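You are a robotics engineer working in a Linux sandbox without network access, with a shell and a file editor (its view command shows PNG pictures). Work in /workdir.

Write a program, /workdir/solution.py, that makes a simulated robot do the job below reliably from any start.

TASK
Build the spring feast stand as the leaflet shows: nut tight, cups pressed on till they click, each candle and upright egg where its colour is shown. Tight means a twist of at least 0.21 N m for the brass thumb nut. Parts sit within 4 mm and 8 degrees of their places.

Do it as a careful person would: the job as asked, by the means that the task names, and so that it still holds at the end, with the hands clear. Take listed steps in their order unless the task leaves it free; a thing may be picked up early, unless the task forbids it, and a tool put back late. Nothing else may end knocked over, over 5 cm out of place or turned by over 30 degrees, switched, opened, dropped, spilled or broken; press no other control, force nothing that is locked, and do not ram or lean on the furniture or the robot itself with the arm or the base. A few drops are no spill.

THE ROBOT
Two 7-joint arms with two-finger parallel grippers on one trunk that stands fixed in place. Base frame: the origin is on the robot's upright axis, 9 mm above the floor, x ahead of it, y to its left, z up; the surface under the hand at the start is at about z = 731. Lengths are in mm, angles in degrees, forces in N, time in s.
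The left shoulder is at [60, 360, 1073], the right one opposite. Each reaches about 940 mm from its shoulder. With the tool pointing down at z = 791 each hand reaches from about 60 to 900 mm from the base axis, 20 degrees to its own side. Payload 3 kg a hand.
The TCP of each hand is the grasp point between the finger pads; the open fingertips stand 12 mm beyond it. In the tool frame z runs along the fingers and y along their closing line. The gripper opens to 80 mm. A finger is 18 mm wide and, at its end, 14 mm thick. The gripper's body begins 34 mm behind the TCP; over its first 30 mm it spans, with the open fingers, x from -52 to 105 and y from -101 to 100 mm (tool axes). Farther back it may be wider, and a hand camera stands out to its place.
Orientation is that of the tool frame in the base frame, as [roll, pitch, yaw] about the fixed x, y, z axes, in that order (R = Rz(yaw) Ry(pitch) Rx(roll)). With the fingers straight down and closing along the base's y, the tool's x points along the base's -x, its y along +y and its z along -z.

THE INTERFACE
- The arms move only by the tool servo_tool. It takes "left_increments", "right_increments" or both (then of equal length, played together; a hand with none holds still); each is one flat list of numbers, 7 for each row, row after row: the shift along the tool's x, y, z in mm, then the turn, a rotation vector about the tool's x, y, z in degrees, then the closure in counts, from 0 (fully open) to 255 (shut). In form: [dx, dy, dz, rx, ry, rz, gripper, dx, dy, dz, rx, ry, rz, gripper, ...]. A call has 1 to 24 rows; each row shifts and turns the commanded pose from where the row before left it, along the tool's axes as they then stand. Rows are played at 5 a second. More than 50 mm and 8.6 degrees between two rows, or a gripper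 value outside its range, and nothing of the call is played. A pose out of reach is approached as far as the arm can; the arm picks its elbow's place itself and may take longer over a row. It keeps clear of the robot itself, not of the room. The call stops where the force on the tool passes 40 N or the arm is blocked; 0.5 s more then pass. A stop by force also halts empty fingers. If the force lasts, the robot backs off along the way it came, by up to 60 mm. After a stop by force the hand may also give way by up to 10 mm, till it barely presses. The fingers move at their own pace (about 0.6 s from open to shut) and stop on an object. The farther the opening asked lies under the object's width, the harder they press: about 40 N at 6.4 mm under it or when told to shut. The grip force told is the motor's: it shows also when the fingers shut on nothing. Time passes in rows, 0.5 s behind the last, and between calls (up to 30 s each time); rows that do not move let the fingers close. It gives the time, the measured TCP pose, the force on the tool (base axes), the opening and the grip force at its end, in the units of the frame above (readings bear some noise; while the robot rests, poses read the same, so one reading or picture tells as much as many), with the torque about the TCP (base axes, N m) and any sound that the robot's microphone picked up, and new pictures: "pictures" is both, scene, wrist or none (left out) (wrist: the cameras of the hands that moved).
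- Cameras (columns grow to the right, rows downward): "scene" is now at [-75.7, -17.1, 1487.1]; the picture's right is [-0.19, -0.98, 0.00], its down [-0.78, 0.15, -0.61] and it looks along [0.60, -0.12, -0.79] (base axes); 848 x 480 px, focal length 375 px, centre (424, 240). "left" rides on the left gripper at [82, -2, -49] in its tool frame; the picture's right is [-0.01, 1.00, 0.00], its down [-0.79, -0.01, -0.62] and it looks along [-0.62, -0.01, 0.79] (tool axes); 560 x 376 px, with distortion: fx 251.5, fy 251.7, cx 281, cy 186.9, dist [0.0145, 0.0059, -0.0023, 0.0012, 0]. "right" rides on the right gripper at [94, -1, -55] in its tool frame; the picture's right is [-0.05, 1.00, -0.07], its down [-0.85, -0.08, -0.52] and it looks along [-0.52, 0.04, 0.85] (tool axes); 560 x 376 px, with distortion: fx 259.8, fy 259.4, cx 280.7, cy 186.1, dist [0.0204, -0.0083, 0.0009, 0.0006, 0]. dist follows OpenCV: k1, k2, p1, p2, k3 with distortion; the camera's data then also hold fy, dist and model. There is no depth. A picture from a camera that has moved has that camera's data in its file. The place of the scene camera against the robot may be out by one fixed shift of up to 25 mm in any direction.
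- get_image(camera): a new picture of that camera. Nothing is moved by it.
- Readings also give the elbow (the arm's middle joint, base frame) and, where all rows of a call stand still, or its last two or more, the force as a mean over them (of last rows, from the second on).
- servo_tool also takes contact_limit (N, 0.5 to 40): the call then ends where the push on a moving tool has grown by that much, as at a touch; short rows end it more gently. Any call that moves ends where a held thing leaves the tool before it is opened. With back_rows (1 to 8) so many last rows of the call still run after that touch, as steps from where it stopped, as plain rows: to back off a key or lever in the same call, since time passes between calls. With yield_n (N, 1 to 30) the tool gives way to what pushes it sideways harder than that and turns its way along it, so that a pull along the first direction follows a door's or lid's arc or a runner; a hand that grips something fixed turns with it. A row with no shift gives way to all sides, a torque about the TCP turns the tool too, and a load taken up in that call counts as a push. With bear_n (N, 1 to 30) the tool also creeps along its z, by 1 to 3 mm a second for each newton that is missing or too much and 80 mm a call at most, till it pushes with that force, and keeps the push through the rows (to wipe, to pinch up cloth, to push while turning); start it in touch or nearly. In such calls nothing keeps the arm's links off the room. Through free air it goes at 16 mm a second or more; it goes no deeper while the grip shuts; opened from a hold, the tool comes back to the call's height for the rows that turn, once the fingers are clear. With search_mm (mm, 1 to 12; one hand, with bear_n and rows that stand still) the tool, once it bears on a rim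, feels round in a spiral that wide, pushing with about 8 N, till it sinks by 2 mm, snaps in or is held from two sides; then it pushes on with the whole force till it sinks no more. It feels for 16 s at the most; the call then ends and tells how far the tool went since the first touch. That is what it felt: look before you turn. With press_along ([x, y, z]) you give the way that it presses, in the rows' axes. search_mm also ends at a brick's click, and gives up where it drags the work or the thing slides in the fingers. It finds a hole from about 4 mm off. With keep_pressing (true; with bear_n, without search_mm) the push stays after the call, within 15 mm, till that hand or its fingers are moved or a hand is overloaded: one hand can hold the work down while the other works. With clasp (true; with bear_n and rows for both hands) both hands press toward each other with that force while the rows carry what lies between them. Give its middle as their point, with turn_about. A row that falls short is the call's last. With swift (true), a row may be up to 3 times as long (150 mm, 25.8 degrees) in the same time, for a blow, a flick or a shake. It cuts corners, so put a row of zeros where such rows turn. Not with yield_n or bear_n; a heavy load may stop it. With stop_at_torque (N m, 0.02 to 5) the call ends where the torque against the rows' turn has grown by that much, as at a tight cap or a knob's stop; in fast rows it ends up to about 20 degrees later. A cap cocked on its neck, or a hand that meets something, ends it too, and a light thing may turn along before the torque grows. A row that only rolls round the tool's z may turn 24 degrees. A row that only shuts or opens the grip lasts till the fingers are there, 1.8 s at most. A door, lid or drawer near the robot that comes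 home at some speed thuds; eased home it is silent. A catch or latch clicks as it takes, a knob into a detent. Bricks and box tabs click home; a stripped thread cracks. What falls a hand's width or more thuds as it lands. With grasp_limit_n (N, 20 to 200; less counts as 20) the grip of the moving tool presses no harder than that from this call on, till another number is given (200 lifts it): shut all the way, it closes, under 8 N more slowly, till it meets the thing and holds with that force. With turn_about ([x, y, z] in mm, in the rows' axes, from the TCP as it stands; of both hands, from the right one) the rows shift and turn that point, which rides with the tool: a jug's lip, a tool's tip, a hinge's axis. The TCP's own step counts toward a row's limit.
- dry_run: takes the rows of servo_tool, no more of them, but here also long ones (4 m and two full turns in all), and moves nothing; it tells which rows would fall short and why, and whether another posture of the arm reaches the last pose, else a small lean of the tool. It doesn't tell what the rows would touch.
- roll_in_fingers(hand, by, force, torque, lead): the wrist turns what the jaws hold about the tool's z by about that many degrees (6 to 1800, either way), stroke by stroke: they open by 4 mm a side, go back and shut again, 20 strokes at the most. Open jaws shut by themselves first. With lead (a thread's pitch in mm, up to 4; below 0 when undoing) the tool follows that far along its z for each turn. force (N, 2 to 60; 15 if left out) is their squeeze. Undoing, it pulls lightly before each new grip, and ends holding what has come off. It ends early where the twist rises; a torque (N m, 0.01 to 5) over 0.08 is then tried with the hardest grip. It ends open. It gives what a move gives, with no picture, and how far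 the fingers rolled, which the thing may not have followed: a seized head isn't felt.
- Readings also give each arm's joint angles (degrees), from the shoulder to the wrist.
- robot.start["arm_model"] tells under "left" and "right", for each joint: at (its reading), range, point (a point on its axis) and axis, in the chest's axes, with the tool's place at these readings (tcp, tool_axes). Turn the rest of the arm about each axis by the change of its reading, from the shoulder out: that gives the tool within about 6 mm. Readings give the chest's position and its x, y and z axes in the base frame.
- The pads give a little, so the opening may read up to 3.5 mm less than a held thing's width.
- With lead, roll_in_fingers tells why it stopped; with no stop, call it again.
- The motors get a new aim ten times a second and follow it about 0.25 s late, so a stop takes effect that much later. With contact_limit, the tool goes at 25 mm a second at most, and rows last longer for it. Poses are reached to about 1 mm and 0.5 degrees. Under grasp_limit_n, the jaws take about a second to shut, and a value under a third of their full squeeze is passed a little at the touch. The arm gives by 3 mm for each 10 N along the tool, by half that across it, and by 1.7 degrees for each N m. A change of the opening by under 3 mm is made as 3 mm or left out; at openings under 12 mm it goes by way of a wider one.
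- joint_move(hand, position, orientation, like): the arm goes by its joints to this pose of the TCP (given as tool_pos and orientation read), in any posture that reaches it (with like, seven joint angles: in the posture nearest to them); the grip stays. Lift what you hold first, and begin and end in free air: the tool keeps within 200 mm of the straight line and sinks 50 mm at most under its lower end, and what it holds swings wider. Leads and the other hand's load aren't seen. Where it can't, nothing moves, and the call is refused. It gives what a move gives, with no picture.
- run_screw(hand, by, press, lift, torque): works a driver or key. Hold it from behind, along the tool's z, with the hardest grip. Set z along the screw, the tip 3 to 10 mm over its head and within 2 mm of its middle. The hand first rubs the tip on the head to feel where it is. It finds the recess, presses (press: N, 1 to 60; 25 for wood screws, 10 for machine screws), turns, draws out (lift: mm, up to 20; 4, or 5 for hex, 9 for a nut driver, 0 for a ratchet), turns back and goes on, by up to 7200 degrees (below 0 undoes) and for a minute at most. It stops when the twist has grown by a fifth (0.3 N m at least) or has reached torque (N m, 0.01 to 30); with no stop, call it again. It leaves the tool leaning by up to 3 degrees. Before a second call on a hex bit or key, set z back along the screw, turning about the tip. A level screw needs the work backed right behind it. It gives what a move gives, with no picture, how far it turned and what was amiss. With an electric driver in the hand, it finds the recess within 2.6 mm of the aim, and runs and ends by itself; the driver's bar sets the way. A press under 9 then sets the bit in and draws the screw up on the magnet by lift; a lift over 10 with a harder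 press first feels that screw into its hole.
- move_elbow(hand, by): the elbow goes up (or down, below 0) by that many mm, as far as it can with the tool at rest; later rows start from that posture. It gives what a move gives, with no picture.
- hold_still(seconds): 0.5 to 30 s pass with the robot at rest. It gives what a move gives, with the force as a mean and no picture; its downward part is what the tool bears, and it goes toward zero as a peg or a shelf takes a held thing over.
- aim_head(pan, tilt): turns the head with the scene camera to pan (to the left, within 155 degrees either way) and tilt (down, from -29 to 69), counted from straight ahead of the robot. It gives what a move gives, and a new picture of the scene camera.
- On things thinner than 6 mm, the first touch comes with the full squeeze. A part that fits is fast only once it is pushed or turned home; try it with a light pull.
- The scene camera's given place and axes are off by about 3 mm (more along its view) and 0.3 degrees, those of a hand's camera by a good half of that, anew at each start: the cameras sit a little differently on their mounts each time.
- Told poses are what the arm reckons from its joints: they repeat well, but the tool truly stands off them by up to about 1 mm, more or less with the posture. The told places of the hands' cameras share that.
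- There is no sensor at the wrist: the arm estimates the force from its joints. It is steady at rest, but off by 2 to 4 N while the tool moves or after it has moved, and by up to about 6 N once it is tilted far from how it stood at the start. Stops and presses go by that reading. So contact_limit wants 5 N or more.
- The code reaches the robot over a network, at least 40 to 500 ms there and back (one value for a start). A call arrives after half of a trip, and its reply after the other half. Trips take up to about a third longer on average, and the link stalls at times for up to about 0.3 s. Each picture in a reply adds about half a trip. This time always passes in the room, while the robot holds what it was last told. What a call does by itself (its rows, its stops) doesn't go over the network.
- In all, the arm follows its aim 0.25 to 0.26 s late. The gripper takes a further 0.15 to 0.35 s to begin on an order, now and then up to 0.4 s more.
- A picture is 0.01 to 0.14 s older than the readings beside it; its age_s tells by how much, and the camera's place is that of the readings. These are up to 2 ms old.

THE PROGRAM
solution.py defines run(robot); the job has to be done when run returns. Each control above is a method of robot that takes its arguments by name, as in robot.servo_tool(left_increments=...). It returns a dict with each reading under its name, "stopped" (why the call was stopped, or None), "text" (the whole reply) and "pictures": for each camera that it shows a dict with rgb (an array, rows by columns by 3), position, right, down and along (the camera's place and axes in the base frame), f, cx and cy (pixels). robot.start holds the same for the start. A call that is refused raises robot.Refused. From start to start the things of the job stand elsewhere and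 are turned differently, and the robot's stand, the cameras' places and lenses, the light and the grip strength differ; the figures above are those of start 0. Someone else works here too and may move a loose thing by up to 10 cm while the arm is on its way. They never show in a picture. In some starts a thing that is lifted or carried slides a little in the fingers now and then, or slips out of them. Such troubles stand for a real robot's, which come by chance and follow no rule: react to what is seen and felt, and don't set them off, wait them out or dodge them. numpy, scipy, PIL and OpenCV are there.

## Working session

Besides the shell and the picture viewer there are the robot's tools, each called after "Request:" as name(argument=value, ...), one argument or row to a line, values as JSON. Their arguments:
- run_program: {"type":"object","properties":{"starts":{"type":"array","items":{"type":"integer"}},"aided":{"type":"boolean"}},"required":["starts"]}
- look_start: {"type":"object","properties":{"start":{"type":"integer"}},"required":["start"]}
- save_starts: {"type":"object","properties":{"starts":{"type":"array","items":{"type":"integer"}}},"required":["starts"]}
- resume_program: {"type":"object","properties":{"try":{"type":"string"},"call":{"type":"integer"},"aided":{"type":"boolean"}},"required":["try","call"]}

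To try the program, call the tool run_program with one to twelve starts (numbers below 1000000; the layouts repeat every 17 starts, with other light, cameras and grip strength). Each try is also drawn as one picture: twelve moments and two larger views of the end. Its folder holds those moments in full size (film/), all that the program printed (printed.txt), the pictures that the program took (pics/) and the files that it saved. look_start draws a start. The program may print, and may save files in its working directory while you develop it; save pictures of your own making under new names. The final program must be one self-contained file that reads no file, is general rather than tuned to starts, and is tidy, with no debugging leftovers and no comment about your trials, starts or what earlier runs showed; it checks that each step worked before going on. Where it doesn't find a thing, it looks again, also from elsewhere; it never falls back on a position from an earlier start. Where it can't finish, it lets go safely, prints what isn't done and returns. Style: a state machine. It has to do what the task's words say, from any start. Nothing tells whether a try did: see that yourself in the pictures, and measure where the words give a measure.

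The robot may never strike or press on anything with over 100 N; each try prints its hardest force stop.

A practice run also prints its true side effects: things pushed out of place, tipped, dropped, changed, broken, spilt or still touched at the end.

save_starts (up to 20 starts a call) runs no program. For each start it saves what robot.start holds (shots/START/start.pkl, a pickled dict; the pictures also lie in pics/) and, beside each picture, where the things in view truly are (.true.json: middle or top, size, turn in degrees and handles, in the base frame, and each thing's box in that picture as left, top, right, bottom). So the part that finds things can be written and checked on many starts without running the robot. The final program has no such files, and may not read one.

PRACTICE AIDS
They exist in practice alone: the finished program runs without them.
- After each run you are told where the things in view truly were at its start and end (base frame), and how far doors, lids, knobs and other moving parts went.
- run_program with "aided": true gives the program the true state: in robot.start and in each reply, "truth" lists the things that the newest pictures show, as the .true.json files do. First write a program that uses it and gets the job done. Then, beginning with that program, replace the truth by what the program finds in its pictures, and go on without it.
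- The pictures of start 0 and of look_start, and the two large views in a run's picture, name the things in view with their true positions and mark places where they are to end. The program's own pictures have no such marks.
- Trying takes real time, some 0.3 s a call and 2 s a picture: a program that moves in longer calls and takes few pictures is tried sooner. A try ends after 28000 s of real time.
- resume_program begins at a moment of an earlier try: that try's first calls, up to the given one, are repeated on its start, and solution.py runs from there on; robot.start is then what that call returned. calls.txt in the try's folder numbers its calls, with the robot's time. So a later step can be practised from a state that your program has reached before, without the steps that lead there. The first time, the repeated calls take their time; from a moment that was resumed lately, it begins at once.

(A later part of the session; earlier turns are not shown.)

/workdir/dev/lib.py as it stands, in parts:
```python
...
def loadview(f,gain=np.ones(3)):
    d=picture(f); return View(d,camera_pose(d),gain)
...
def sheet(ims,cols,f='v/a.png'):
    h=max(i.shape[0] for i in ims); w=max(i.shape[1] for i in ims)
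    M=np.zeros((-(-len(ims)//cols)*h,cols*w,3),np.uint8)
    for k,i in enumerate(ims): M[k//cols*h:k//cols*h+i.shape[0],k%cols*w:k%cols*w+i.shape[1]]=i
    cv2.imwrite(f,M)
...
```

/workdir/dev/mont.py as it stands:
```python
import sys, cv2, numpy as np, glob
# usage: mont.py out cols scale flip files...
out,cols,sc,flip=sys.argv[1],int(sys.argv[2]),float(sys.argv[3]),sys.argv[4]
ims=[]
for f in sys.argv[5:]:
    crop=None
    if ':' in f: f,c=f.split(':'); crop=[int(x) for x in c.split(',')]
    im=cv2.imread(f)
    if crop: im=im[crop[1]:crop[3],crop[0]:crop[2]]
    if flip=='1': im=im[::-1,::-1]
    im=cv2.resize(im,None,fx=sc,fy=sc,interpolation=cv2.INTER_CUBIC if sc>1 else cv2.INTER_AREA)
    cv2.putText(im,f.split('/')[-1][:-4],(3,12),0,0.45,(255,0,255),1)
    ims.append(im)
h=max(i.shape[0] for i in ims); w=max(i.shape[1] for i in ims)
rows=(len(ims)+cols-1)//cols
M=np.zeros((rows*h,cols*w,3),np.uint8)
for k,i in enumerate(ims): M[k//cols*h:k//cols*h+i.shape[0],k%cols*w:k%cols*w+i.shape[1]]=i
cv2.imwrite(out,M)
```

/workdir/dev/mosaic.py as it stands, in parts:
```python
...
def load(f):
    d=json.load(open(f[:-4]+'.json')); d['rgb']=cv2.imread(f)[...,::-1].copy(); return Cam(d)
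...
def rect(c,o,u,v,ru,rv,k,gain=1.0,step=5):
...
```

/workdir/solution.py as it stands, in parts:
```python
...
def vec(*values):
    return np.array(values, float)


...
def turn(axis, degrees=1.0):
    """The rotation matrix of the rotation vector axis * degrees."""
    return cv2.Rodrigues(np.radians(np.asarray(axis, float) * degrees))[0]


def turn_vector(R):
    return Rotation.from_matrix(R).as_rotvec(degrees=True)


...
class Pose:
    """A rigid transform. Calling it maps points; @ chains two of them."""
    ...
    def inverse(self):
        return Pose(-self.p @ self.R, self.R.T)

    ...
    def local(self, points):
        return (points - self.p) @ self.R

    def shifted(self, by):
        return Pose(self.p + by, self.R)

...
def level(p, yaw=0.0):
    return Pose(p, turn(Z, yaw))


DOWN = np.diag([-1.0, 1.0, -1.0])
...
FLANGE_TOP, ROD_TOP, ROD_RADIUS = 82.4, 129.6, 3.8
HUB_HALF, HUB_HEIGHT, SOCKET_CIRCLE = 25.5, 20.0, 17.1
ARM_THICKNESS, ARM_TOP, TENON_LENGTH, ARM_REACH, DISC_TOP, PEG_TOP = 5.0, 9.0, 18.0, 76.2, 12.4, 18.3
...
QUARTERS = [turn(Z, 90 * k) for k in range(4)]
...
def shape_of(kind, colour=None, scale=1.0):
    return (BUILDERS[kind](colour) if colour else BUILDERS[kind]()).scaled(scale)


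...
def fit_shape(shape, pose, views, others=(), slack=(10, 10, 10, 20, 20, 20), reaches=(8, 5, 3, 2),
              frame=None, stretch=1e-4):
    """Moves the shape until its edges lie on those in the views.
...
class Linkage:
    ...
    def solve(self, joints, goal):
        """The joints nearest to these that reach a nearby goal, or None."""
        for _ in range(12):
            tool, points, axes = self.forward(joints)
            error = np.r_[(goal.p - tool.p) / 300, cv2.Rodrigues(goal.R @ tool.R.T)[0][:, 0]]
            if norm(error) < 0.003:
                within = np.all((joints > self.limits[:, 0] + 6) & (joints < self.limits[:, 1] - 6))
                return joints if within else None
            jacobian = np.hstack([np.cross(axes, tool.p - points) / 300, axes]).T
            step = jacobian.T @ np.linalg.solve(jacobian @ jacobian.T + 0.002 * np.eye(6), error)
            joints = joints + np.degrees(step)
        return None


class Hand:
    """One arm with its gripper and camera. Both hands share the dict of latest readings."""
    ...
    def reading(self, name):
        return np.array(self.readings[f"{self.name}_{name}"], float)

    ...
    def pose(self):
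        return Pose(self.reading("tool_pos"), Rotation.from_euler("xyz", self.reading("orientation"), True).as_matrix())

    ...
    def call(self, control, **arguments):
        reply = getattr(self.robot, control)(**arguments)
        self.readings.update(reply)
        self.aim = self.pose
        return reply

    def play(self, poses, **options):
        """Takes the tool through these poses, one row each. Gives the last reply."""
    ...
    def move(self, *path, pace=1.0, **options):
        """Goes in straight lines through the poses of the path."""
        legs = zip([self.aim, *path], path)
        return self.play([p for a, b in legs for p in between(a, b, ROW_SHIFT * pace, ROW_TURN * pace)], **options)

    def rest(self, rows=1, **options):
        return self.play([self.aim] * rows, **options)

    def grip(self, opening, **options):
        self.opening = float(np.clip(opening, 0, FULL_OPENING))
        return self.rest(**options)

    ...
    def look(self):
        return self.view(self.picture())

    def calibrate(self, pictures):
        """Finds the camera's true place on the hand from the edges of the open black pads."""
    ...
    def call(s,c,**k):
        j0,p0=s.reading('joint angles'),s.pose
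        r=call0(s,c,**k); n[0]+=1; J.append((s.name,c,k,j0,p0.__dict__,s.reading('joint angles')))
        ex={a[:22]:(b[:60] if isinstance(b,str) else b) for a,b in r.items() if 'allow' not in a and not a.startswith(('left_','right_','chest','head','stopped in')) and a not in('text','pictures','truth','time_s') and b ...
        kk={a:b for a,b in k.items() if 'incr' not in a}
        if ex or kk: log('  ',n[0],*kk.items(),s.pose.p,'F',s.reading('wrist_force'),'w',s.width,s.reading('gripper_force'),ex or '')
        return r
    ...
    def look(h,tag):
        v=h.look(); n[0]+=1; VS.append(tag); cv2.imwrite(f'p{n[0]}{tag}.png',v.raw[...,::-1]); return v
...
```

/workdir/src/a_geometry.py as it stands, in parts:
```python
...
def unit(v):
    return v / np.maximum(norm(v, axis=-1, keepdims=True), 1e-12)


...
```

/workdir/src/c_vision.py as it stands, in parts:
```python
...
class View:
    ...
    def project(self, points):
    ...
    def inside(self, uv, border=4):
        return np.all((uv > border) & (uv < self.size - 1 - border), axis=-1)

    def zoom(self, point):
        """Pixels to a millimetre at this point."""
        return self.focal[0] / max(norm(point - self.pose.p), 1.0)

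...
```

```bash
cd /workdir && cat > dev/e6.py <<'E'
import pickle
np.set_printoptions(precision=2,suppress=True,linewidth=200)
def run(robot):
    LOG=open('log.txt','w')
    def log(*a): print(*a,file=LOG,flush=True)
    log('arm_model' in robot.start, list(robot.start['pictures']))
    R=pickle.load(open('/workdir/shots/0/start.pkl','rb')); L,Rh=Hand('left',robot,R),Hand('right',robot,R)
    for h in (L,Rh): h.calibrate([R['pictures'][h.name]])
    R.update(robot.start); L.aim,Rh.aim=L.pose,Rh.pose; L.opening=0
    L.gain=vec(.87,.95,1.25); Rh.gain=vec(.97,.98,1.06)
    def st(h,tag,r): log(tag,h.pose.p,round(h.pose.yaw),'F',h.reading('wrist_force'),'Mz',h.reading('moment')[2],'w',h.width,'j7',h.reading('joint angles')[6],(r['stopped'] or '')[8:70],r.get('heard',''))
    def stand(S):
        F=fit_shape(shape_of('stand'),S,[L.look()],[(shape_of('hub'),S@level(82.4*Z)),(shape_of('dish'),S@level(102.4*Z))],slack=(5,5,.01,.01,.01,5)); log('stand',F.pose.p,round(F.pose.yaw,1),round(F.support,2)); return F.pose
    S=stand(level([445.44,-132.15,732.18],11.8))
    g=Pose([.88,-.48,14.59],DOWN); T=S@level(117.2*Z,-60)@g.inverse
    L.move(T.shifted(18*Z)); st(L,'down',L.move(T,contact_limit=6))
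    def rows(n,rz,c): return [0,0,0,0,0,rz,c]*n
    op=255*(1-37/80)
    st(L,'first',L.call('servo_tool',left_increments=rows(4,20,255),bear_n=6))
    for k in range(18):
        L.grip(37); z=L.pose.p[2]; y=L.pose.yaw+180
        L.play([Pose([*S.p[:2],z],turn(Z,y+23*i)@DOWN) for i in (0,)]); L.call('servo_tool',left_increments=rows(9,-22,op)); L.move(Pose([*S.p[:2],z],turn(Z,L.pose.yaw+180)@DOWN))
        st(L,'grip',L.grip(0,grasp_limit_n=30))
        r=L.call('servo_tool',left_increments=rows(2,0,255)+rows(18,11,255),bear_n=4,stop_at_torque=.25); st(L,'turn',r)
        if r['stopped']: S=stand(S); break
    for tq in (.3,.45,.6):
        L.grip(37); L.call('servo_tool',left_increments=rows(2,-20,op)); st(L,'free',L.call('servo_tool',left_increments=rows(3,2,op))); st(L,'grip',L.grip(0,grasp_limit_n=40))
        st(L,'bear',L.rest(6,bear_n=15))
        r=L.call('servo_tool',left_increments=rows(3,0,255)+rows(20,2,255),bear_n=15,stop_at_torque=tq); st(L,f'tight{tq}',r); st(L,'hold',L.rest(3)); st(L,'open',L.grip(37)); S=stand(S)
    L.move(L.pose.shifted(40*Z),pace=.3); log('nut',S.local(fit_shape(shape_of('nut'),S@level(117*Z),[L.look()],slack=(.01,.01,3,.1,.1,.1)).pose.p))
    L.move(L.pose.shifted(100*Z),Pose([400,350,1050],DOWN))
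    h=Rh; sh=shape_of('cup'); P=level([421.7,-680.8,730.8]); G=Pose(24.5*Z,DOWN); h.opening=36
    h.move((P@G).shifted(250*Z),(P@G).shifted(14*Z)); h.move(P@G,contact_limit=10); h.grip(0,grasp_limit_n=40); g=h.pose.inverse@P; h.move(h.pose.shifted(250*Z))
    g=h.pose.inverse@fit_shape(sh,h.pose@g,[h.look()],slack=(2,2,.01,1,1,1)).pose
    A=S@level(QUARTERS[3]@X*SOCKET_CIRCLE+(FLANGE_TOP+HUB_HEIGHT)*Z,-90); t=A@level([ARM_REACH,0,DISC_TOP],90); vs=[]
    h.move((t@g.inverse).shifted(130*Z))
    for d in ([50,30,50],[-10,20,40]): h.move((t@g.inverse).shifted(d)); vs.append(h.look())
    f=fit_shape(shape_of('arm'),A,vs,[(shape_of('dish'),S@level(102.4*Z)),(shape_of('hub'),S@level(82.4*Z))],reaches=(14,8,5,3,2)); log('arm',A.local(f.pose.p),turn_vector(A.R.T@f.pose.R),f.support); t=f.pose@level([ARM_REACH,0,DISC_TOP],90)
    T=t@g.inverse; log('goal',T.p); h.move(T.shifted(40*Z),T.shifted(10*Z),pace=.5); st(h,'touch',h.move(T.shifted(-3*Z),contact_limit=6)); h.look()
    for k in range(16):
        r=h.call('servo_tool',right_increments=[0,0,1.2,0,0,0,255]); st(h,'press',r)
        if h.reading('wrist_force')[2]>27: break
    h.look(); st(h,'back',h.call('servo_tool',right_increments=[0,0,-8,0,0,0,255]))
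    st(h,'open',h.grip(34)); h.move(h.pose.shifted(40*Z),pace=.3); vs=[h.look()]; h.move(h.pose.shifted([50,20,0])); vs.append(h.look())
    f=fit_shape(sh,t,vs); log('cup',A.local(f.pose.p),turn_vector(t.R.T@f.pose.R),f.support,f.pose.tilt); t=f.pose
    f=fit_shape(shape_of('arm'),A,vs,[(shape_of('dish'),S@level(102.4*Z)),(sh,t)],reaches=(14,8,5,3,2)); log('arm',A.local(f.pose.p),turn_vector(A.R.T@f.pose.R),f.support,f.pose.local(t.p))
    sh=shape_of('candle','yellow'); P=level([516.2,-557.7,739.5],-60); G=Pose(68*Z,DOWN)
    h.move(h.pose.shifted(100*Z),(P@G).shifted(200*Z),(P@G).shifted(14*Z)); h.move(P@G,contact_limit=10); h.grip(0,grasp_limit_n=25); g=h.pose.inverse@P; h.move(h.pose.shifted(220*Z))
    g=h.pose.inverse@fit_shape(sh,h.pose@g,[h.look()],slack=(2,2,.01,3,3,1)).pose; T=t@g.inverse
    h.move(T.shifted(110*Z),T.shifted(36*t.R[:,2])); st(h,'candle',h.move(T,contact_limit=6)); log('candle foot in cup',t.local((h.pose@g).p)); h.grip(34); h.move(h.pose.shifted(60*Z),pace=.3); vs=[h.look()]; h.move(h.pose.shifted([-60,0,0])); vs.append(h.look())
    f=fit_shape(sh,t@level(10*Z),vs,[(shape_of('cup'),t)]); log('candle',t.local(f.pose.p),f.pose.tilt,f.support)
    h.move(Pose([400,-560,1080],DOWN))
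    for yaw in (0,):
        C=turn(Z,yaw)@turn(Y,-35)@DOWN@L.mount.R; L.move(Pose(S([0,-50,125])-170*C[:,2],C)@L.mount.inverse,pace=.6); L.look()
E
cat src/*.py dev/e6.py > solution.py; sed -n 58,62p runs/008_start0/calls.txt
```

```text
58 96.0 s servo_tool
59 97.0 s servo_tool
60 97.8 s servo_tool
61 97.9 s get_image
62 99.2 s servo_tool
```

Request:
resume_program(
  try="008_start0",
  call=60,
)

```text
start 0: the program ran to its end; ended at 254 s after 110 calls; force stops 0; side effects: none; picture: runs/009_start0/film.png
truly, at the start (base frame, mm): copper feast stand middle [446.0, -135.0, 795.0], turned -78.0 degrees; walnut hub block middle [372.0, 144.0, 749.0], turned -91.0 degrees; copper top dish middle [398.0, 239.0, 753.0], turned -64.0 degrees; ribboned wheat pot middle [400.0, 58.0, 783.0], turned -112.0 degrees; brass candle arm middle [719.0, 219.0, 744.0], turned 77.0 degrees; red feast candle middle [502.0, -433.0, 781.0], turned -96.0 degrees; red wooden egg middle [232.0, -415.0, 756.0], turned 89.0 degrees; brass candle arm middle [592.0, 84.0, 752.0], turned -151.0 degrees; blue feast candle middle [521.0, -397.0, 781.0], turned -153.0 degrees; blue wooden egg middle [416.0, -495.0, 767.0], turned 162.0 degrees; brass candle arm middle [595.0, 203.0, 756.0], turned 83.0 degrees; green feast candle middle [497.0, -524.0, 781.0], turned 23.0 degrees; green wooden egg middle [426.0, -429.0, 767.0], turned 81.0 degrees; brass candle arm middle [597.0, 2.0, 749.0], turned -14.0 degrees; yellow feast candle middle [516.0, -558.0, 781.0], turned 126.0 degrees; yellow wooden egg middle [506.0, -341.0, 765.0], turned -114.0 degrees
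truly, at the end (base frame, mm): copper feast stand middle [445.0, -132.0, 795.0], turned -78.0 degrees; walnut hub block middle [445.0, -132.0, 825.0], turned -78.0 degrees; copper top dish middle [445.0, -132.0, 849.0], turned -100.0 degrees; brass candle arm middle [457.0, -189.0, 830.0], turned -78.0 degrees; red feast candle middle [502.0, -433.0, 781.0], turned -96.0 degrees; red wooden egg middle [232.0, -415.0, 756.0], turned 89.0 degrees; brass candle arm middle [592.0, 84.0, 752.0], turned -151.0 degrees; blue feast candle middle [521.0, -397.0, 781.0], turned -153.0 degrees; blue wooden egg middle [416.0, -495.0, 767.0], turned 162.0 degrees; brass candle arm middle [595.0, 203.0, 756.0], turned 84.0 degrees; green feast candle middle [497.0, -524.0, 781.0], turned 23.0 degrees; green wooden egg middle [426.0, -429.0, 767.0], turned 81.0 degrees; brass candle arm middle [597.0, 2.0, 749.0], turned -13.0 degrees; yellow feast candle middle [464.0, -233.0, 893.0], turned -164.0 degrees; yellow wooden egg middle [506.0, -341.0, 765.0], turned -114.0 degrees; brass thumb nut middle [445.0, -132.0, 860.0], turned -104.0 degrees
```

```bash
cd /workdir && ls runs | tail -1; cut -c1-200 runs/009*/log.txt
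```

```text
009_start0
True []
stand [ 445.31 -131.99  732.18] 11.8 0.97
down [ 446.1 -132.7  871. ] 132 F [-1.7 -0.2  0.4] Mz 0.02 w 26.4 j7 5.4 in row 1 (left hand): the force on the tool changed by as much 
first [ 445.3 -132.7  870.9] 51 F [-5.6  2.4  4.8] Mz 0.09 w 26.4 j7 -68.0  
grip [ 445.  -132.8  870.9] -111 F [-0.5 -1.9 -0.2] Mz 0.19 w 26.7 j7 113.8  
turn [ 446.1 -131.3  870.1] 52 F [0.1 2.8 3.6] Mz 0.09 w 26.7 j7 -66.5  
grip [ 445.4 -132.2  870.2] -110 F [-1.5  0.6 -1.1] Mz 0.09 w 26.4 j7 115.6  
turn [ 445.5 -132.   869.5] 52 F [-1.7  2.   4.8] Mz -0.11 w 26.4 j7 -64.6  
grip [ 445.5 -130.9  869.2] -110 F [-1.9  0.8 -0.5] Mz 0.09 w 27.0 j7 116.9  
turn [ 444.7 -132.8  868.4] 52 F [-1.3 -1.2  4.9] Mz -0.11 w 27.0 j7 -63.3  
grip [ 444.8 -132.6  868.5] -110 F [-1.1  2.  -0.7] Mz -0.21 w 26.4 j7 116.2  
turn [ 444.6 -132.8  868.3] -122 F [-0.3  2.3 -0.9] Mz 0.01 w 26.4 j7 106.0 in row 5 (left hand): the torque grew by the amount asked; the 
stand [ 444.99 -131.96  732.18] 11.8 0.8
free [ 444.6 -133.1  868.1] -88 F [-2.1  1.4  0.5] Mz 0.03 w 37.2 j7 112.9  
grip [ 444.8 -133.   868.2] -88 F [-1.3  1.5  0.6] Mz 0.01 w 26.4 j7 113.0  
bear [ 444.8 -133.3  867.7] -88 F [-6.1  2.9 16.1] Mz 0.02 w 26.1 j7 112.8  
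tight0.3 [ 443.8 -133.1  867.7] -128 F [-7.6  5.4 15. ] Mz 0.08 w 26.1 j7 76.8  
hold [ 443.8 -133.1  867.7] -128 F [-7.6  5.5 15. ] Mz 0.06 w 26.1 j7 76.8  
open [ 443.8 -133.   867.7] -128 F [-1.   0.5  0.7] Mz 0.01 w 37.2 j7 76.8  
stand [ 445.17 -132.22  732.18] 11.8 0.84
free [ 444.6 -132.9  861.2] -94 F [-1.4  1.2 -0.1] Mz 0.11 w 37.2 j7 108.3  
grip [ 444.6 -132.9  861.2] -94 F [-1.4  1.3 -0.1] Mz 0.09 w 27.3 j7 108.3  
bear [ 444.6 -132.9  861.2] -94 F [-6.1  5.4 15.7] Mz 0.08 w 27.3 j7 108.3  
tight0.45 [ 444.2 -132.8  861. ] -134 F [-9.   7.9 16.8] Mz 0.0 w 27.3 j7 71.7  
hold [ 444.5 -133.1  860.9] -134 F [-4.4  5.4 13.9] Mz 0.03 w 27.3 j7 71.6  
open [ 444.5 -133.   860.9] -134 F [ 0.   1.1 -0.8] Mz -0.07 w 37.2 j7 71.6  
stand [ 445.13 -132.65  732.18] 11.9 0.85
free [ 445.  -133.9  860.1] -99 F [-1.3  0.1 12. ] Mz 0.2 w 37.2 j7 103.5  
grip [ 444.8 -133.9  860.2] -100 F [-1.4  0.5 12.6] Mz 0.07 w 27.6 j7 103.5  
bear [ 444.8 -133.9  860.2] -100 F [-1.6  1.1 14.4] Mz 0.06 w 27.6 j7 103.4  
tight0.6 [ 444.  -133.3  860.3] -139 F [-5.1  1.1 16.2] Mz 0.24 w 27.6 j7 67.5  
hold [ 444.  -133.3  860.3] -139 F [-5.   1.2 16.1] Mz 0.15 w 27.6 j7 67.4  
open [ 444.  -133.3  860.4] -139 F [-0.9 -1.1  0.8] Mz 0.09 w 37.5 j7 67.5  
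stand [ 445.33 -132.57  732.18] 11.9 0.84
nut [ -0.    -0.   121.82]
arm [ 0.93  2.51 -5.63] [ 3.85 -1.37 -2.37] 0.6930492743513643
goal [ 461.99 -224.27  867.11]
touch [ 463.  -226.   865.6] -171 F [ 1.1 -3.2  2.6] Mz 0.05 w 19.2 j7 14.5  
press [ 463.2 -226.1  864.9] -171 F [ 1.3 -4.5  4.2] Mz 0.13 w 19.2 j7 14.7  
press [ 464.1 -226.1  863.8] -171 F [ 1.1 -3.2  4.3] Mz 0.06 w 19.2 j7 14.6  
press [ 463.4 -226.2  862.9] -171 F [ 0.7 -4.7  4.1] Mz 0.05 w 19.2 j7 14.9  
press [ 463.3 -226.4  861.6] -171 F [ 1.2 -4.4  4.7] Mz 0.13 w 19.2 j7 14.9  
press [ 463.7 -226.4  860.5] -171 F [ 1.4 -5.   5.3] Mz 0.05 w 19.2 j7 15.1  
press [ 463.9 -226.4  859.5] -171 F [ 1.4 -6.9  6.7] Mz 0.05 w 19.2 j7 15.3  
press [ 464.  -226.7  858.6] -171 F [ 1.2 -5.   5.7] Mz 0.1 w 19.2 j7 15.1  
press [ 464.4 -226.8  857.6] -171 F [ 1.2 -7.3  6.7] Mz 0.17 w 19.2 j7 15.3  
press [ 464.8 -226.8  857.2] -171 F [ 0.7 -7.8  6.8] Mz 0.1 w 19.2 j7 15.4  
press [ 465.2 -226.9  855.8] -171 F [ 0.5 -8.2  8.5] Mz 0.28 w 19.2 j7 15.4  
press [ 465.1 -227.   855.4] -171 F [ 0.2 -8.9  9.1] Mz 0.19 w 19.2 j7 15.6  
press [ 465.1 -227.   854.5] -171 F [-0.1 -9.1 10.7] Mz 0.13 w 19.2 j7 15.7  
press [ 465.7 -226.9  853.8] -171 F [ 0.9 -8.3 11.6] Mz 0.04 w 19.2 j7 15.5  
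press [ 465.7 -227.   853.3] -171 F [ 1.8 -8.6 12.5] Mz -0.05 w 19.2 j7 15.6  
press [ 465.9 -227.   852.1] -171 F [-0.6 -9.9 14.6] Mz 0.02 w 19.2 j7 15.7  
press [ 465.9 -227.1  851.7] -171 F [ -1.2 -10.7  15.4] Mz 0.1 w 19.2 j7 15.6  
back [ 464.8 -226.8  856.1] -171 F [ 1.1 -7.7  5.7] Mz 0.02 w 19.2 j7 15.4  
open [ 465.4 -227.1  858.5] -171 F [-0.8 -0.9  3.6] Mz 0.08 w 34.2 j7 14.3  
cup [77.97 -0.22  5.08] [7.12 1.46 0.41] 0.8035959641808462 6.2932698403398595
arm [ 0.46  5.49 -8.54] [14.37 -4.98 -6.74] 0.46876928012451613 [78.38  6.1   6.75]
candle [ 464.9 -233.5  915.1] -170 F [-0.4 -0.6  2.1] Mz 0.1 w 19.5 j7 -1.9 in row 1 (right hand): the force on the tool changed by as muc 
candle foot in cup [ 1.51 -0.83  7.73]
candle [-4.8   1.84 10.1 ] 10.619114180496089 0.7611078611133864
```

```bash
cd /workdir && python - <<'E'
s=open('dev/e6.py').read()
a=s.index("    for k in range(18):");b=s.index("    L.move(L.pose.shifted(40*Z),pace=.3); log('nut'")
s=s[:a]+'''    def stroke(n,per,press,squeeze,**k):
        L.grip(37); z=L.pose.p[2]
        L.move(Pose([*S.p[:2],z],turn(Z,L.pose.yaw+180+(90-L.reading('joint angles')[6])/2)@DOWN))
        L.move(Pose([*S.p[:2],z],turn(Z,L.pose.yaw+180+(90-L.reading('joint angles')[6]))@DOWN)); L.move(Pose([*S.p[:2],z],turn(Z,L.pose.yaw+175)@DOWN))
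        L.grip(0,grasp_limit_n=squeeze); m=L.reading('moment')[2]
        r=L.call('servo_tool',left_increments=rows(4,0,255)+rows(n,per,255),bear_n=press,**k); st(L,f'turn {m}',r)
        L.call('servo_tool',left_increments=[0,0,-.33*L.reading('wrist_force')[2],0,0,0,255]); log('   back',L.pose.p[2],L.reading('wrist_force')[2]); return r
    for k in range(14):
        r=stroke(20,9,12,25,stop_at_torque=.5)
        if r['stopped']: break
    L.grip(37); S=stand(S)
    for sq,tq in ((20,2),(30,.7),(40,.7)):
        stroke(10,2,20,sq,stop_at_torque=tq); L.grip(37); S=stand(S)
'''+s[b:]
s=s.replace("[0,0,1.2,0,0,0,255]","[0,0,1.5,0,0,0,255]").replace("range(16)","range(12)")
open('dev/e6.py','w').write(s)
E
cat src/*.py dev/e6.py > solution.py
```

```text
(no output)
```

Request:
resume_program(
  try="008_start0",
  call=60,
)

```text
start 0: the program ran to its end; ended at 413 s after 174 calls; force stops 0; side effects: none; picture: runs/010_start0/film.png
truly, at the start (base frame, mm): copper feast stand middle [446.0, -135.0, 795.0], turned -78.0 degrees; walnut hub block middle [372.0, 144.0, 749.0], turned -91.0 degrees; copper top dish middle [398.0, 239.0, 753.0], turned -64.0 degrees; ribboned wheat pot middle [400.0, 58.0, 783.0], turned -112.0 degrees; brass candle arm middle [719.0, 219.0, 744.0], turned 77.0 degrees; red feast candle middle [502.0, -433.0, 781.0], turned -96.0 degrees; red wooden egg middle [232.0, -415.0, 756.0], turned 89.0 degrees; brass candle arm middle [592.0, 84.0, 752.0], turned -151.0 degrees; blue feast candle middle [521.0, -397.0, 781.0], turned -153.0 degrees; blue wooden egg middle [416.0, -495.0, 767.0], turned 162.0 degrees; brass candle arm middle [595.0, 203.0, 756.0], turned 83.0 degrees; green feast candle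 middle [497.0, -524.0, 781.0], turned 23.0 degrees; green wooden egg middle [426.0, -429.0, 767.0], turned 81.0 degrees; brass candle arm middle [597.0, 2.0, 749.0], turned -14.0 degrees; yellow feast candle middle [516.0, -558.0, 781.0], turned 126.0 degrees; yellow wooden egg middle [506.0, -341.0, 765.0], turned -114.0 degrees
truly, at the end (base frame, mm): copper feast stand middle [446.0, -133.0, 795.0], turned -78.0 degrees; walnut hub block middle [446.0, -133.0, 824.0], turned -75.0 degrees; copper top dish middle [445.0, -133.0, 848.0], turned 100.0 degrees; ribboned wheat pot middle [400.0, 58.0, 783.0], turned -112.0 degrees; brass candle arm middle [461.0, -189.0, 832.0], turned -75.0 degrees; red feast candle middle [502.0, -433.0, 781.0], turned -96.0 degrees; red wooden egg middle [232.0, -415.0, 756.0], turned 89.0 degrees; brass candle arm middle [592.0, 84.0, 752.0], turned -151.0 degrees; blue feast candle middle [521.0, -397.0, 781.0], turned -153.0 degrees; blue wooden egg middle [416.0, -495.0, 767.0], turned 162.0 degrees; brass candle arm middle [595.0, 203.0, 756.0], turned 84.0 degrees; green feast candle middle [497.0, -524.0, 781.0], turned 23.0 degrees; green wooden egg middle [426.0, -429.0, 767.0], turned 81.0 degrees; brass candle arm middle [597.0, 2.0, 749.0], turned -13.0 degrees; yellow feast candle middle [471.0, -226.0, 897.0], turned -159.0 degrees; yellow wooden egg middle [506.0, -341.0, 765.0], turned -114.0 degrees
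```

```bash
cd /workdir && cut -c1-130 runs/010*/log.txt
```

```text
True []
stand [ 445.33 -131.95  732.18] 11.8 0.96
down [ 446.4 -132.8  871. ] 132 F [-1.2 -0.5  0.1] Mz 0.02 w 26.4 j7 5.1 in row 1 (left hand): the force on the tool changed by as
first [ 445.3 -132.8  870.7] 52 F [-5.2  1.6  5.1] Mz 0.07 w 26.4 j7 -67.5  
turn 0.11 [ 445.6 -132.6  867.6] 31 F [-5.1  2.9 11.3] Mz 0.01 w 26.4 j7 -84.3  
   back 867.6 4.3
turn 0.15 [ 445.9 -132.   865.5] 28 F [-2.5  3.7 12.1] Mz -0.12 w 26.4 j7 -85.7  
   back 865.5 5.1
turn 0.1 [ 445.9 -132.1  864.7] 26 F [-2.7  5.4 13.1] Mz -0.06 w 26.4 j7 -86.0  
   back 864.7 3.8
turn -0.11 [ 445.7 -131.9  861.5] 25 F [-2.   5.2 13.4] Mz 0.02 w 26.4 j7 -85.7  
   back 861.5 2.8
turn 0.09 [ 446.6 -131.4  860.2] 24 F [-0.9  4.7 10.9] Mz 0.11 w 26.7 j7 -86.3  
   back 860.2 5.3
turn 0.05 [ 447.2 -131.5  860.3] 24 F [ 2.5  5.1 10.7] Mz 0.12 w 26.7 j7 -86.2  
   back 860.3 1.8
turn -0.06 [ 445.7 -132.3  860.3] 23 F [-2.2  4.3 10.3] Mz -0.02 w 26.4 j7 -86.6  
   back 860.3 3.7
turn -0.05 [ 445.7 -132.3  860.2] 23 F [-2.8  4.1 12.2] Mz -0.07 w 26.4 j7 -86.3  
   back 860.2 3.6
turn 0.1 [ 445.3 -132.3  860.2] 23 F [-3.   5.4 11.2] Mz -0.01 w 26.4 j7 -86.4  
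   back 860.2 3.4
turn 0.01 [ 445.6 -132.2  860.2] 22 F [-2.8  3.3 13.6] Mz 0.07 w 26.4 j7 -86.5  
   back 860.2 2.4
turn -0.03 [ 445.6 -132.2  860.1] 22 F [-2.6  3.9 12.9] Mz 0.02 w 26.4 j7 -86.6  
   back 860.1 1.6
turn -0.04 [ 445.8 -132.   860.2] 22 F [-4.   4.9 11.7] Mz 0.07 w 26.4 j7 -86.3  
   back 860.2 3.7
turn 0.04 [ 445.6 -132.1  859.9] 64 F [ 1.3 -0.7  0.5] Mz 0.1 w 26.4 j7 -49.2 in row 21 (left hand): the torque grew by the amount
   back 859.9 1.1
stand [ 445.31 -131.9   732.18] 11.7 0.94
turn -0.02 [ 444.9 -132.7  859.9] -175 F [-8.   7.7 20.1] Mz 0.42 w 27.3 j7 61.2  
   back 859.9 9.3
stand [ 446.11 -132.89  732.18] 11.4 0.96
turn -0.01 [ 443.3 -134.   860. ] -161 F [-0.3  2.1  1.2] Mz -0.05 w 26.4 j7 73.8 in row 11 (left hand): the torque grew by the am
   back 860.0 -0.5
stand [ 445.8  -133.45  732.18] 11.6 0.95
turn -0.13 [ 445.5 -133.5  860. ] -151 F [-0.3  2.1  1. ] Mz -0.16 w 26.7 j7 82.5 in row 7 (left hand): the torque grew by the amo
   back 860.0 0.8
stand [ 446.06 -133.17  732.18] 11.6 0.9
nut [ -0.    -0.   116.26]
arm [ 1.32  5.07 -8.64] [ 5.18 -2.77  2.3 ] 0.6813142314006547
goal [ 470.22 -223.    866.56]
touch [ 471.3 -222.   871.5] -166 F [-0.8  0.8  3.9] Mz 0.09 w 19.2 j7 16.1 in row 1 (right hand): the force on the tool changed b
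press [ 470.9 -222.5  870.3] -167 F [ 1.  -3.1  3.3] Mz 0.02 w 19.2 j7 16.4  
press [ 471.  -223.3  869.2] -166 F [-0.2 -3.   3.6] Mz 0.24 w 19.2 j7 16.2  
press [ 471.6 -222.8  868.1] -167 F [-0.3 -3.5  4.9] Mz 0.17 w 19.2 j7 16.5  
press [ 471.8 -223.2  866.7] -167 F [-0.7 -4.5  6. ] Mz 0.15 w 19.2 j7 16.7  
press [ 471.9 -223.2  866.2] -167 F [-0.1 -5.5  7.4] Mz 0.25 w 19.2 j7 16.9  
press [ 472.3 -223.2  865.2] -167 F [-1.4 -4.7 11.1] Mz 0.22 w 19.2 j7 16.7  
press [ 472.4 -223.1  864.7] -167 F [-1.3 -5.7 13.8] Mz 0.19 w 19.2 j7 16.9  
press [ 472.6 -223.2  864.2] -167 F [-1.7 -6.4 16.7] Mz 0.15 w 19.2 j7 16.8  
press [ 472.7 -223.3  863.8] -167 F [-2.2 -6.9 19.4] Mz 0.14 w 19.2 j7 16.8  
press [ 473.1 -223.4  863.3] -166 F [-1.9 -6.8 20.6] Mz 0.05 w 19.2 j7 16.8  
press [ 473.6 -223.3  862.6] -166 F [-2.7 -6.9 23.6] Mz 0.19 w 19.2 j7 16.8  
press [ 473.9 -223.3  862.3] -166 F [-3.  -5.2 23.6] Mz 0.2 w 19.2 j7 16.5  
back [ 472.3 -223.5  864.5] -166 F [ 1.7 -6.5 11. ] Mz 0.1 w 19.2 j7 15.3  
open [ 472.4 -223.8  866.9] -167 F [ 1.3 -1.   4.6] Mz 0.05 w 34.2 j7 14.7  
cup [77.    6.03  9.32] [5.1  4.62 1.36] 0.8125504713710683 2.212478558735317
arm [  0.7    7.79 -11.07] [12.88 -9.87 -3.89] 0.5009112833724029 [78.45  6.57  6.43]
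candle [ 470.6 -228.   920.8] -164 F [-1.2  0.1  2.6] Mz -0.13 w 19.5 j7 -1.2 in row 1 (right hand): the force on the tool changed
candle foot in cup [-0.32 -0.51  9.38]
candle [-6.1   0.53 10.51] 5.674553682845141 0.841118273221012
```

```bash
cd /workdir && grep -n -o -E "click|crack|thud" runs/010*/log.txt runs/009*/log.txt; P=runs/010_start0/pics; F=$(ls $P/*.png | tail -10); echo $F | sed 's/runs.010_start0.pics.//g'; python dev/mont.py v/a.png 3 1 1 $(ls $P/*.png | tail -9)
```

```text
235_right.png 237_right.png 240_right.png 253_right.png 258_right.png 260_right.png 265_right.png 270_right.png 272_right.png 276_left.png
```

View /workdir/v/a.png

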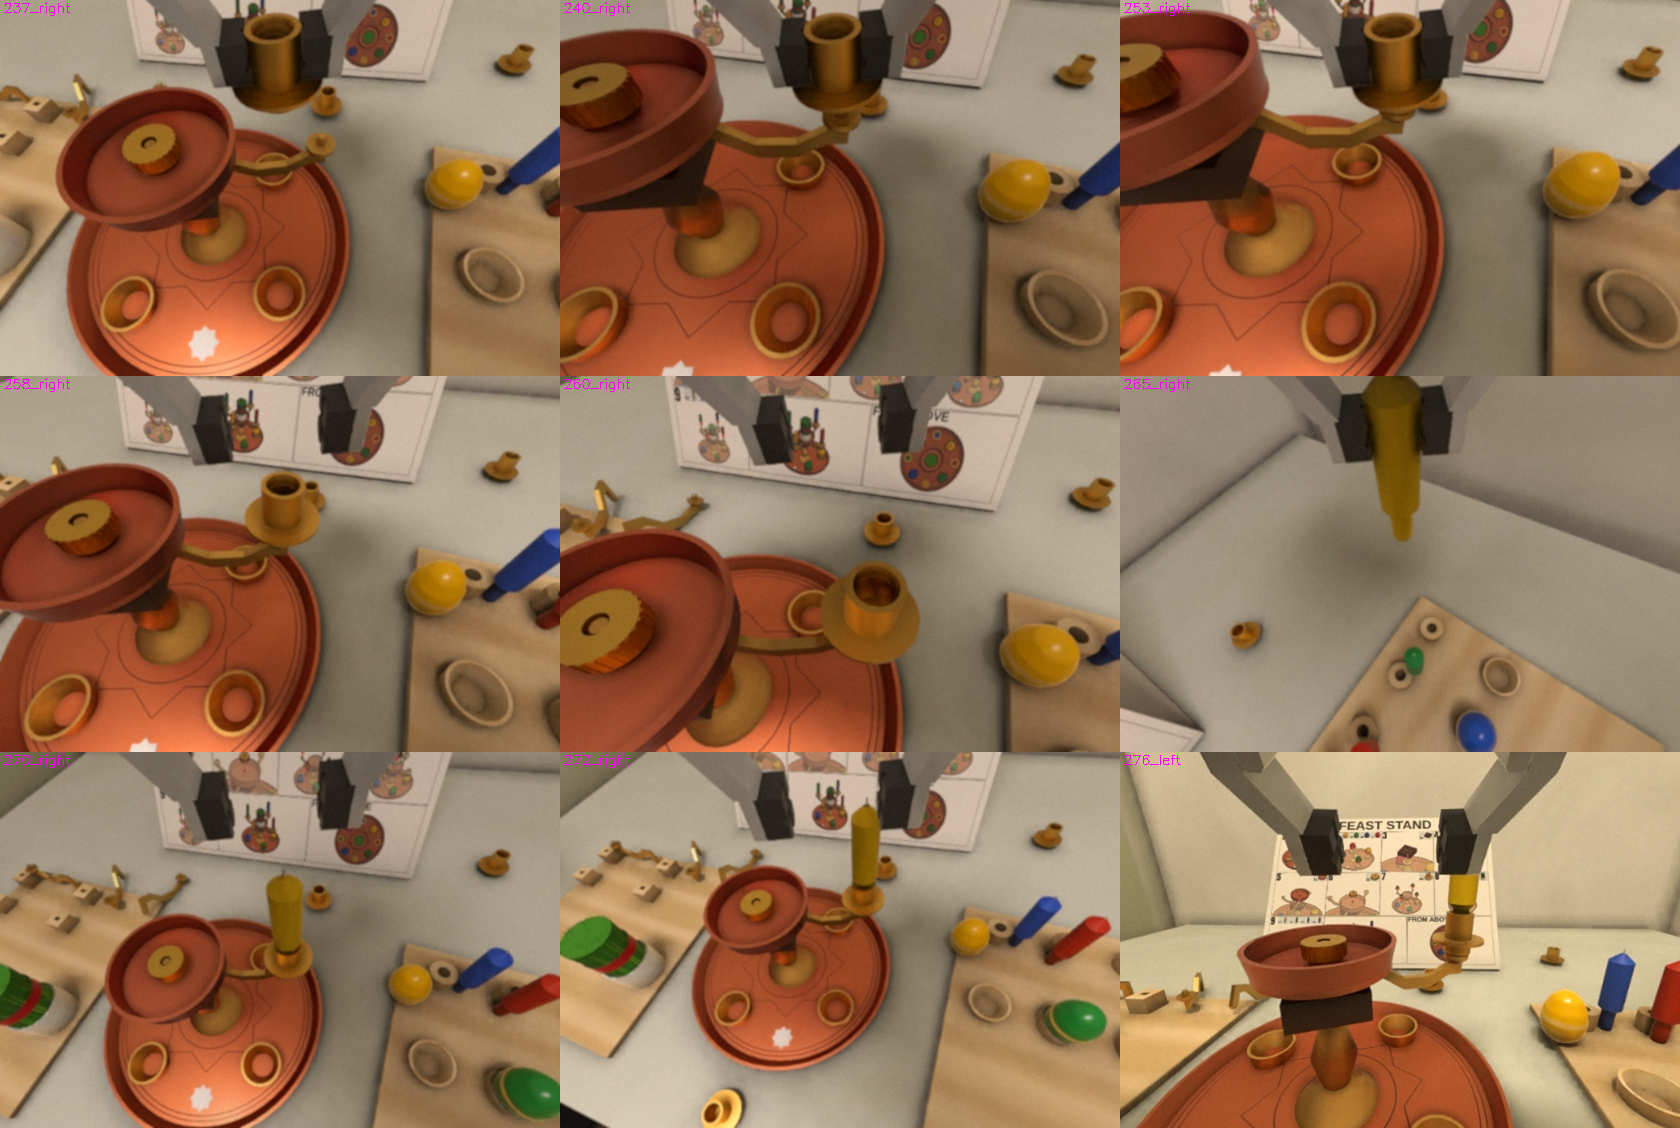

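```bash
cd /workdir && P=runs/010_start0/pics; cat dev/mont.py | head -20; python dev/mont.py v/a.png 3 4 1 $P/240_right.png:215,215,345,345 $P/253_right.png:215,215,345,345 $P/276_left.png:160,120,290,250; awk 'NR>=198 && NR<=222' runs/010_start0/calls.txt | tr '\n' ';'
```

```text
import sys, cv2, numpy as np, glob
# usage: mont.py out cols scale flip files...
out,cols,sc,flip=sys.argv[1],int(sys.argv[2]),float(sys.argv[3]),sys.argv[4]
ims=[]
for f in sys.argv[5:]:
    crop=None
    if ':' in f: f,c=f.split(':'); crop=[int(x) for x in c.split(',')]
    im=cv2.imread(f)
    if crop: im=im[crop[1]:crop[3],crop[0]:crop[2]]
    if flip=='1': im=im[::-1,::-1]
    im=cv2.resize(im,None,fx=sc,fy=sc,interpolation=cv2.INTER_CUBIC if sc>1 else cv2.INTER_AREA)
    cv2.putText(im,f.split('/')[-1][:-4],(3,12),0,0.45,(255,0,255),1)
    ims.append(im)
h=max(i.shape[0] for i in ims); w=max(i.shape[1] for i in ims)
rows=(len(ims)+cols-1)//cols
M=np.zeros((rows*h,cols*w,3),np.uint8)
for k,i in enumerate(ims): M[k//cols*h:k//cols*h+i.shape[0],k%cols*w:k%cols*w+i.shape[1]]=i
cv2.imwrite(out,M)
198 368.7 s servo_tool;199 370.0 s servo_tool;200 370.1 s get_image;201 370.9 s servo_tool;202 371.7 s servo_tool;203 372.5 s servo_tool;204 373.3 s servo_tool;205 374.1 s servo_tool;206 374.9 s servo_tool;207 375.7 s servo_tool;208 376.5 s servo_tool;209 377.3 s servo_tool;210 378.1 s servo_tool;211 378.9 s servo_tool;212 379.8 s servo_tool;213 379.9 s get_image;214 380.7 s servo_tool;215 383.0 s servo_tool;216 384.2 s servo_tool;217 384.3 s get_image;218 385.6 s servo_tool;219 385.7 s get_image;220 390.0 s servo_tool;221 391.2 s servo_tool;222 392.8 s servo_tool;
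```

View /workdir/v/a.png

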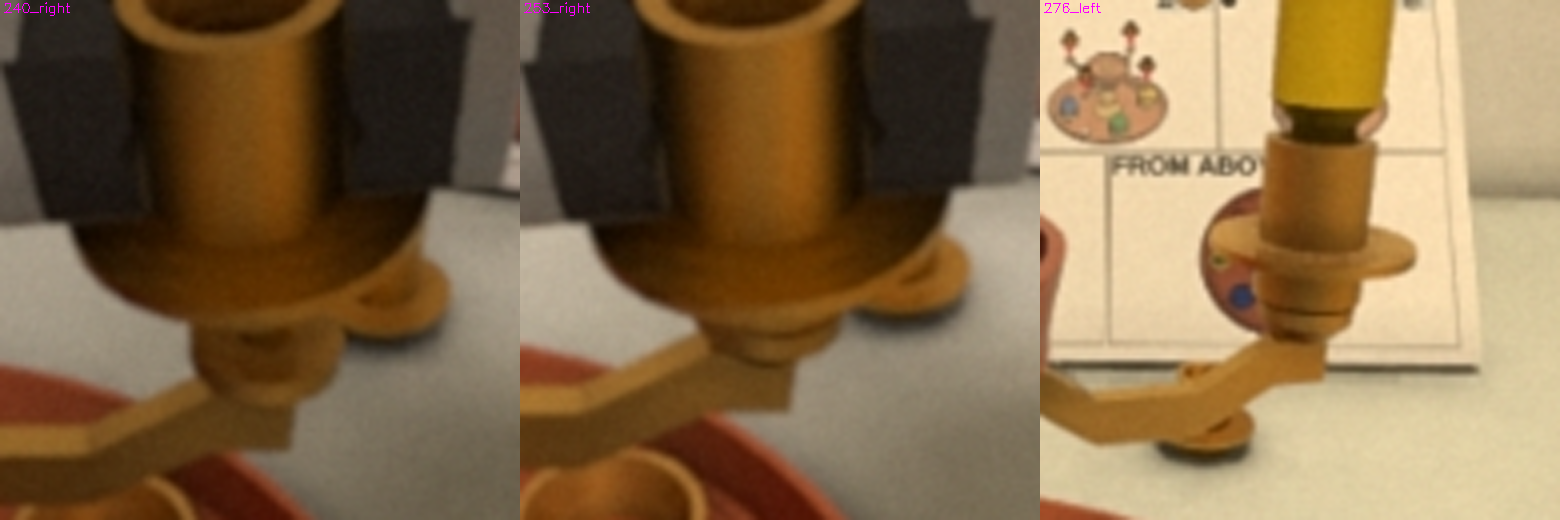

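```bash
cd /workdir && python - <<'E'
s=open('dev/e6.py').read()
a=s.index("    S=stand(level(")
s=s[:a]+'''    h=Rh; h.opening=0
    def ex(r): return {a[:22]:(b[:60] if isinstance(b,str) else b) for a,b in r.items() if 'allow' not in a and not a.startswith(('left_','right_','chest','head','stopped in')) and a not in('text','pictures','truth','time_s') and b is not None} or ''
    def step(d):
        r=h.call('servo_tool',right_increments=[0,0,d,0,0,0,255]); F=h.reading('wrist_force'); print(f'{h.pose.p[2]-800:.1f}:{F[2]:.0f}({F[0]:.0f},{F[1]:.0f})',ex(r),end='',file=LOG); return F[2]
    for k in range(60):
        if step(.8)>33: break
    log('\\npull')
    for k in range(30):
        if step(-1.2)<-6: break
    h.look()
    log('\\nagain')
    r=h.call('servo_tool',right_increments=[0,0,0,0,0,0,255]*24,bear_n=25); st(h,'bear',r); log(ex(r)); h.look()
'''
open('dev/e7.py','w').write(s)
E
cat src/*.py dev/e7.py > solution.py
```

```text
(no output)
```

Request:
resume_program(
  try="010_start0",
  call=198,
)

```text
start 0: the program ran to its end; ended at 428 s after 70 calls; force stops 0; side effects: kh cup0 is still touched; picture: runs/011_start0/film.png
truly, at the start (base frame, mm): copper feast stand middle [446.0, -135.0, 795.0], turned -78.0 degrees; walnut hub block middle [372.0, 144.0, 749.0], turned -91.0 degrees; copper top dish middle [398.0, 239.0, 753.0], turned -64.0 degrees; ribboned wheat pot middle [400.0, 58.0, 783.0], turned -112.0 degrees; brass candle arm middle [719.0, 219.0, 744.0], turned 77.0 degrees; red feast candle middle [502.0, -433.0, 781.0], turned -96.0 degrees; red wooden egg middle [232.0, -415.0, 756.0], turned 89.0 degrees; brass candle arm middle [592.0, 84.0, 752.0], turned -151.0 degrees; blue feast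 candle middle [521.0, -397.0, 781.0], turned -153.0 degrees; blue wooden egg middle [416.0, -495.0, 767.0], turned 162.0 degrees; brass candle arm middle [595.0, 203.0, 756.0], turned 83.0 degrees; green feast candle middle [497.0, -524.0, 781.0], turned 23.0 degrees; green wooden egg middle [426.0, -429.0, 767.0], turned 81.0 degrees; brass candle arm middle [597.0, 2.0, 749.0], turned -14.0 degrees; yellow feast candle middle [516.0, -558.0, 781.0], turned 126.0 degrees; yellow wooden egg middle [506.0, -341.0, 765.0], turned -114.0 degrees
truly, at the end (base frame, mm): copper feast stand middle [446.0, -133.0, 795.0], turned -78.0 degrees; walnut hub block middle [446.0, -133.0, 824.0], turned -75.0 degrees; copper top dish middle [445.0, -133.0, 848.0], turned 100.0 degrees; ribboned wheat pot middle [400.0, 58.0, 783.0], turned -112.0 degrees; brass candle arm middle [464.0, -188.0, 829.0], turned -70.0 degrees; red feast candle middle [502.0, -433.0, 781.0], turned -96.0 degrees; red wooden egg middle [232.0, -415.0, 756.0], turned 89.0 degrees; brass candle arm middle [592.0, 84.0, 752.0], turned -151.0 degrees; blue feast candle middle [521.0, -397.0, 781.0], turned -153.0 degrees; blue wooden egg middle [416.0, -495.0, 767.0], turned 162.0 degrees; brass candle arm middle [595.0, 203.0, 756.0], turned 84.0 degrees; green feast candle middle [497.0, -524.0, 781.0], turned 23.0 degrees; green wooden egg middle [426.0, -429.0, 767.0], turned 81.0 degrees; brass candle arm middle [597.0, 2.0, 749.0], turned -13.0 degrees; yellow feast candle middle [516.0, -558.0, 781.0], turned 126.0 degrees; yellow wooden egg middle [506.0, -341.0, 765.0], turned -114.0 degrees
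```

```bash
cd /workdir && cat runs/011*/log.txt; python dev/mont.py v/a.png 2 1 1 $(ls runs/011*/pics/*.png | tail -2)
```

```text
True []
75.5:1(-1,0) 74.5:1(-1,0) 74.0:1(0,0) 73.4:2(0,-1) 73.0:2(0,-1) 72.5:2(-0,-1) 71.8:3(-0,-1) 71.1:4(0,-1) 70.7:5(1,-1) 70.6:5(1,-2) 70.1:6(1,-1) 69.7:6(1,-2) 69.3:10(1,-2) 69.2:9(0,-3) 68.8:12(1,-4) 68.7:12(1,-4) 68.3:14(1,-4) 68.3:15(1,-4) 68.0:17(0,-5) 67.5:18(0,-5) 67.1:20(-1,-5) 67.1:20(-1,-5) 63.7:16(-0,-4) 63.7:16(-1,-3) 63.4:18(-2,-3) 63.0:21(-2,-4) 63.0:21(-2,-4) 62.6:23(-3,-4) 62.4:24(-3,-4) 62.0:25(-4,-5) 61.9:25(-3,-5) 61.7:27(-3,-6) 61.4:28(-3,-5) 60.8:29(-2,-6) 60.0:30(-3,-5) 59.9:30(-3,-5) 59.5:38(-4,-9) 
pull
60.0:31(-3,-5) 60.0:29(-3,-6) 61.1:28(-2,-7) 61.5:26(-2,-6) 62.2:24(-1,-6) 62.7:22(-0,-5) 63.1:19(-1,-4) 63.3:18(-0,-5) 63.6:16(-0,-5) 64.1:13(-1,-3) 64.5:11(0,-2) 64.9:10(1,-5) 65.1:8(0,-2) 65.4:7(0,-4) 66.6:5(1,-3) 67.5:4(0,-2) 68.0:4(1,-3) 68.9:2(0,-2) 70.1:2(0,-1) 70.8:0(-1,-1) 71.7:1(-2,-1) 72.8:0(-1,-1) 74.1:0(-0,-0) 75.4:-1(-0,0) 76.6:-1(0,-1) 77.9:-0(-0,-0) 78.9:-0(-1,0) 80.2:-0(0,-0) 81.5:-0(1,-1) 82.7:1(-0,-1) 
again
bear [ 474.7 -223.1  862. ] -167 F [-2.  -5.6 25.3] Mz 0.17 w 19.2 j7 15.3  
```

View /workdir/v/a.png

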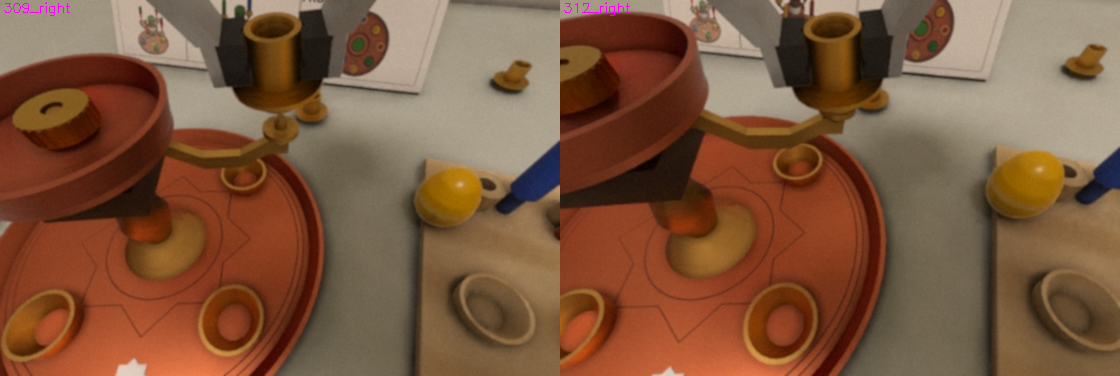

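```bash
cd /workdir
python - <<'E'
exec(open('/workdir/dev/lib.py').read())
sys.path.insert(0,'dev')
from mosaic import rect,load
a,b=vec(710,66,731),vec(687,-353,731); u=unit(b-a); n=np.cross(Z,u); v=unit(Z*math.cos(.47)+n*math.sin(.47))
best=[]
for f in sorted(glob.glob('runs/003_start0/pics/*t.png')):
    w=loadview(f); P=np.array([a+u*x+v*y for x in (220,410) for y in (100,260)])
    if w.inside(w.project(P),-20).all(): best.append((w.zoom(P.mean(0)),f))
best.sort(); print(best[-3:])
sheet([rect(load(f),a,u,v,(100,425),(90,275),2.6,step=500) for _,f in best[-2:]],2)
E
```

```text
[(np.float64(0.735947592299175), 'runs/003_start0/pics/003_right.png'), (np.float64(1.1479785905613793), 'runs/003_start0/pics/008_right.png'), (np.float64(1.3754188139466663), 'runs/003_start0/pics/010_right.png')]
```

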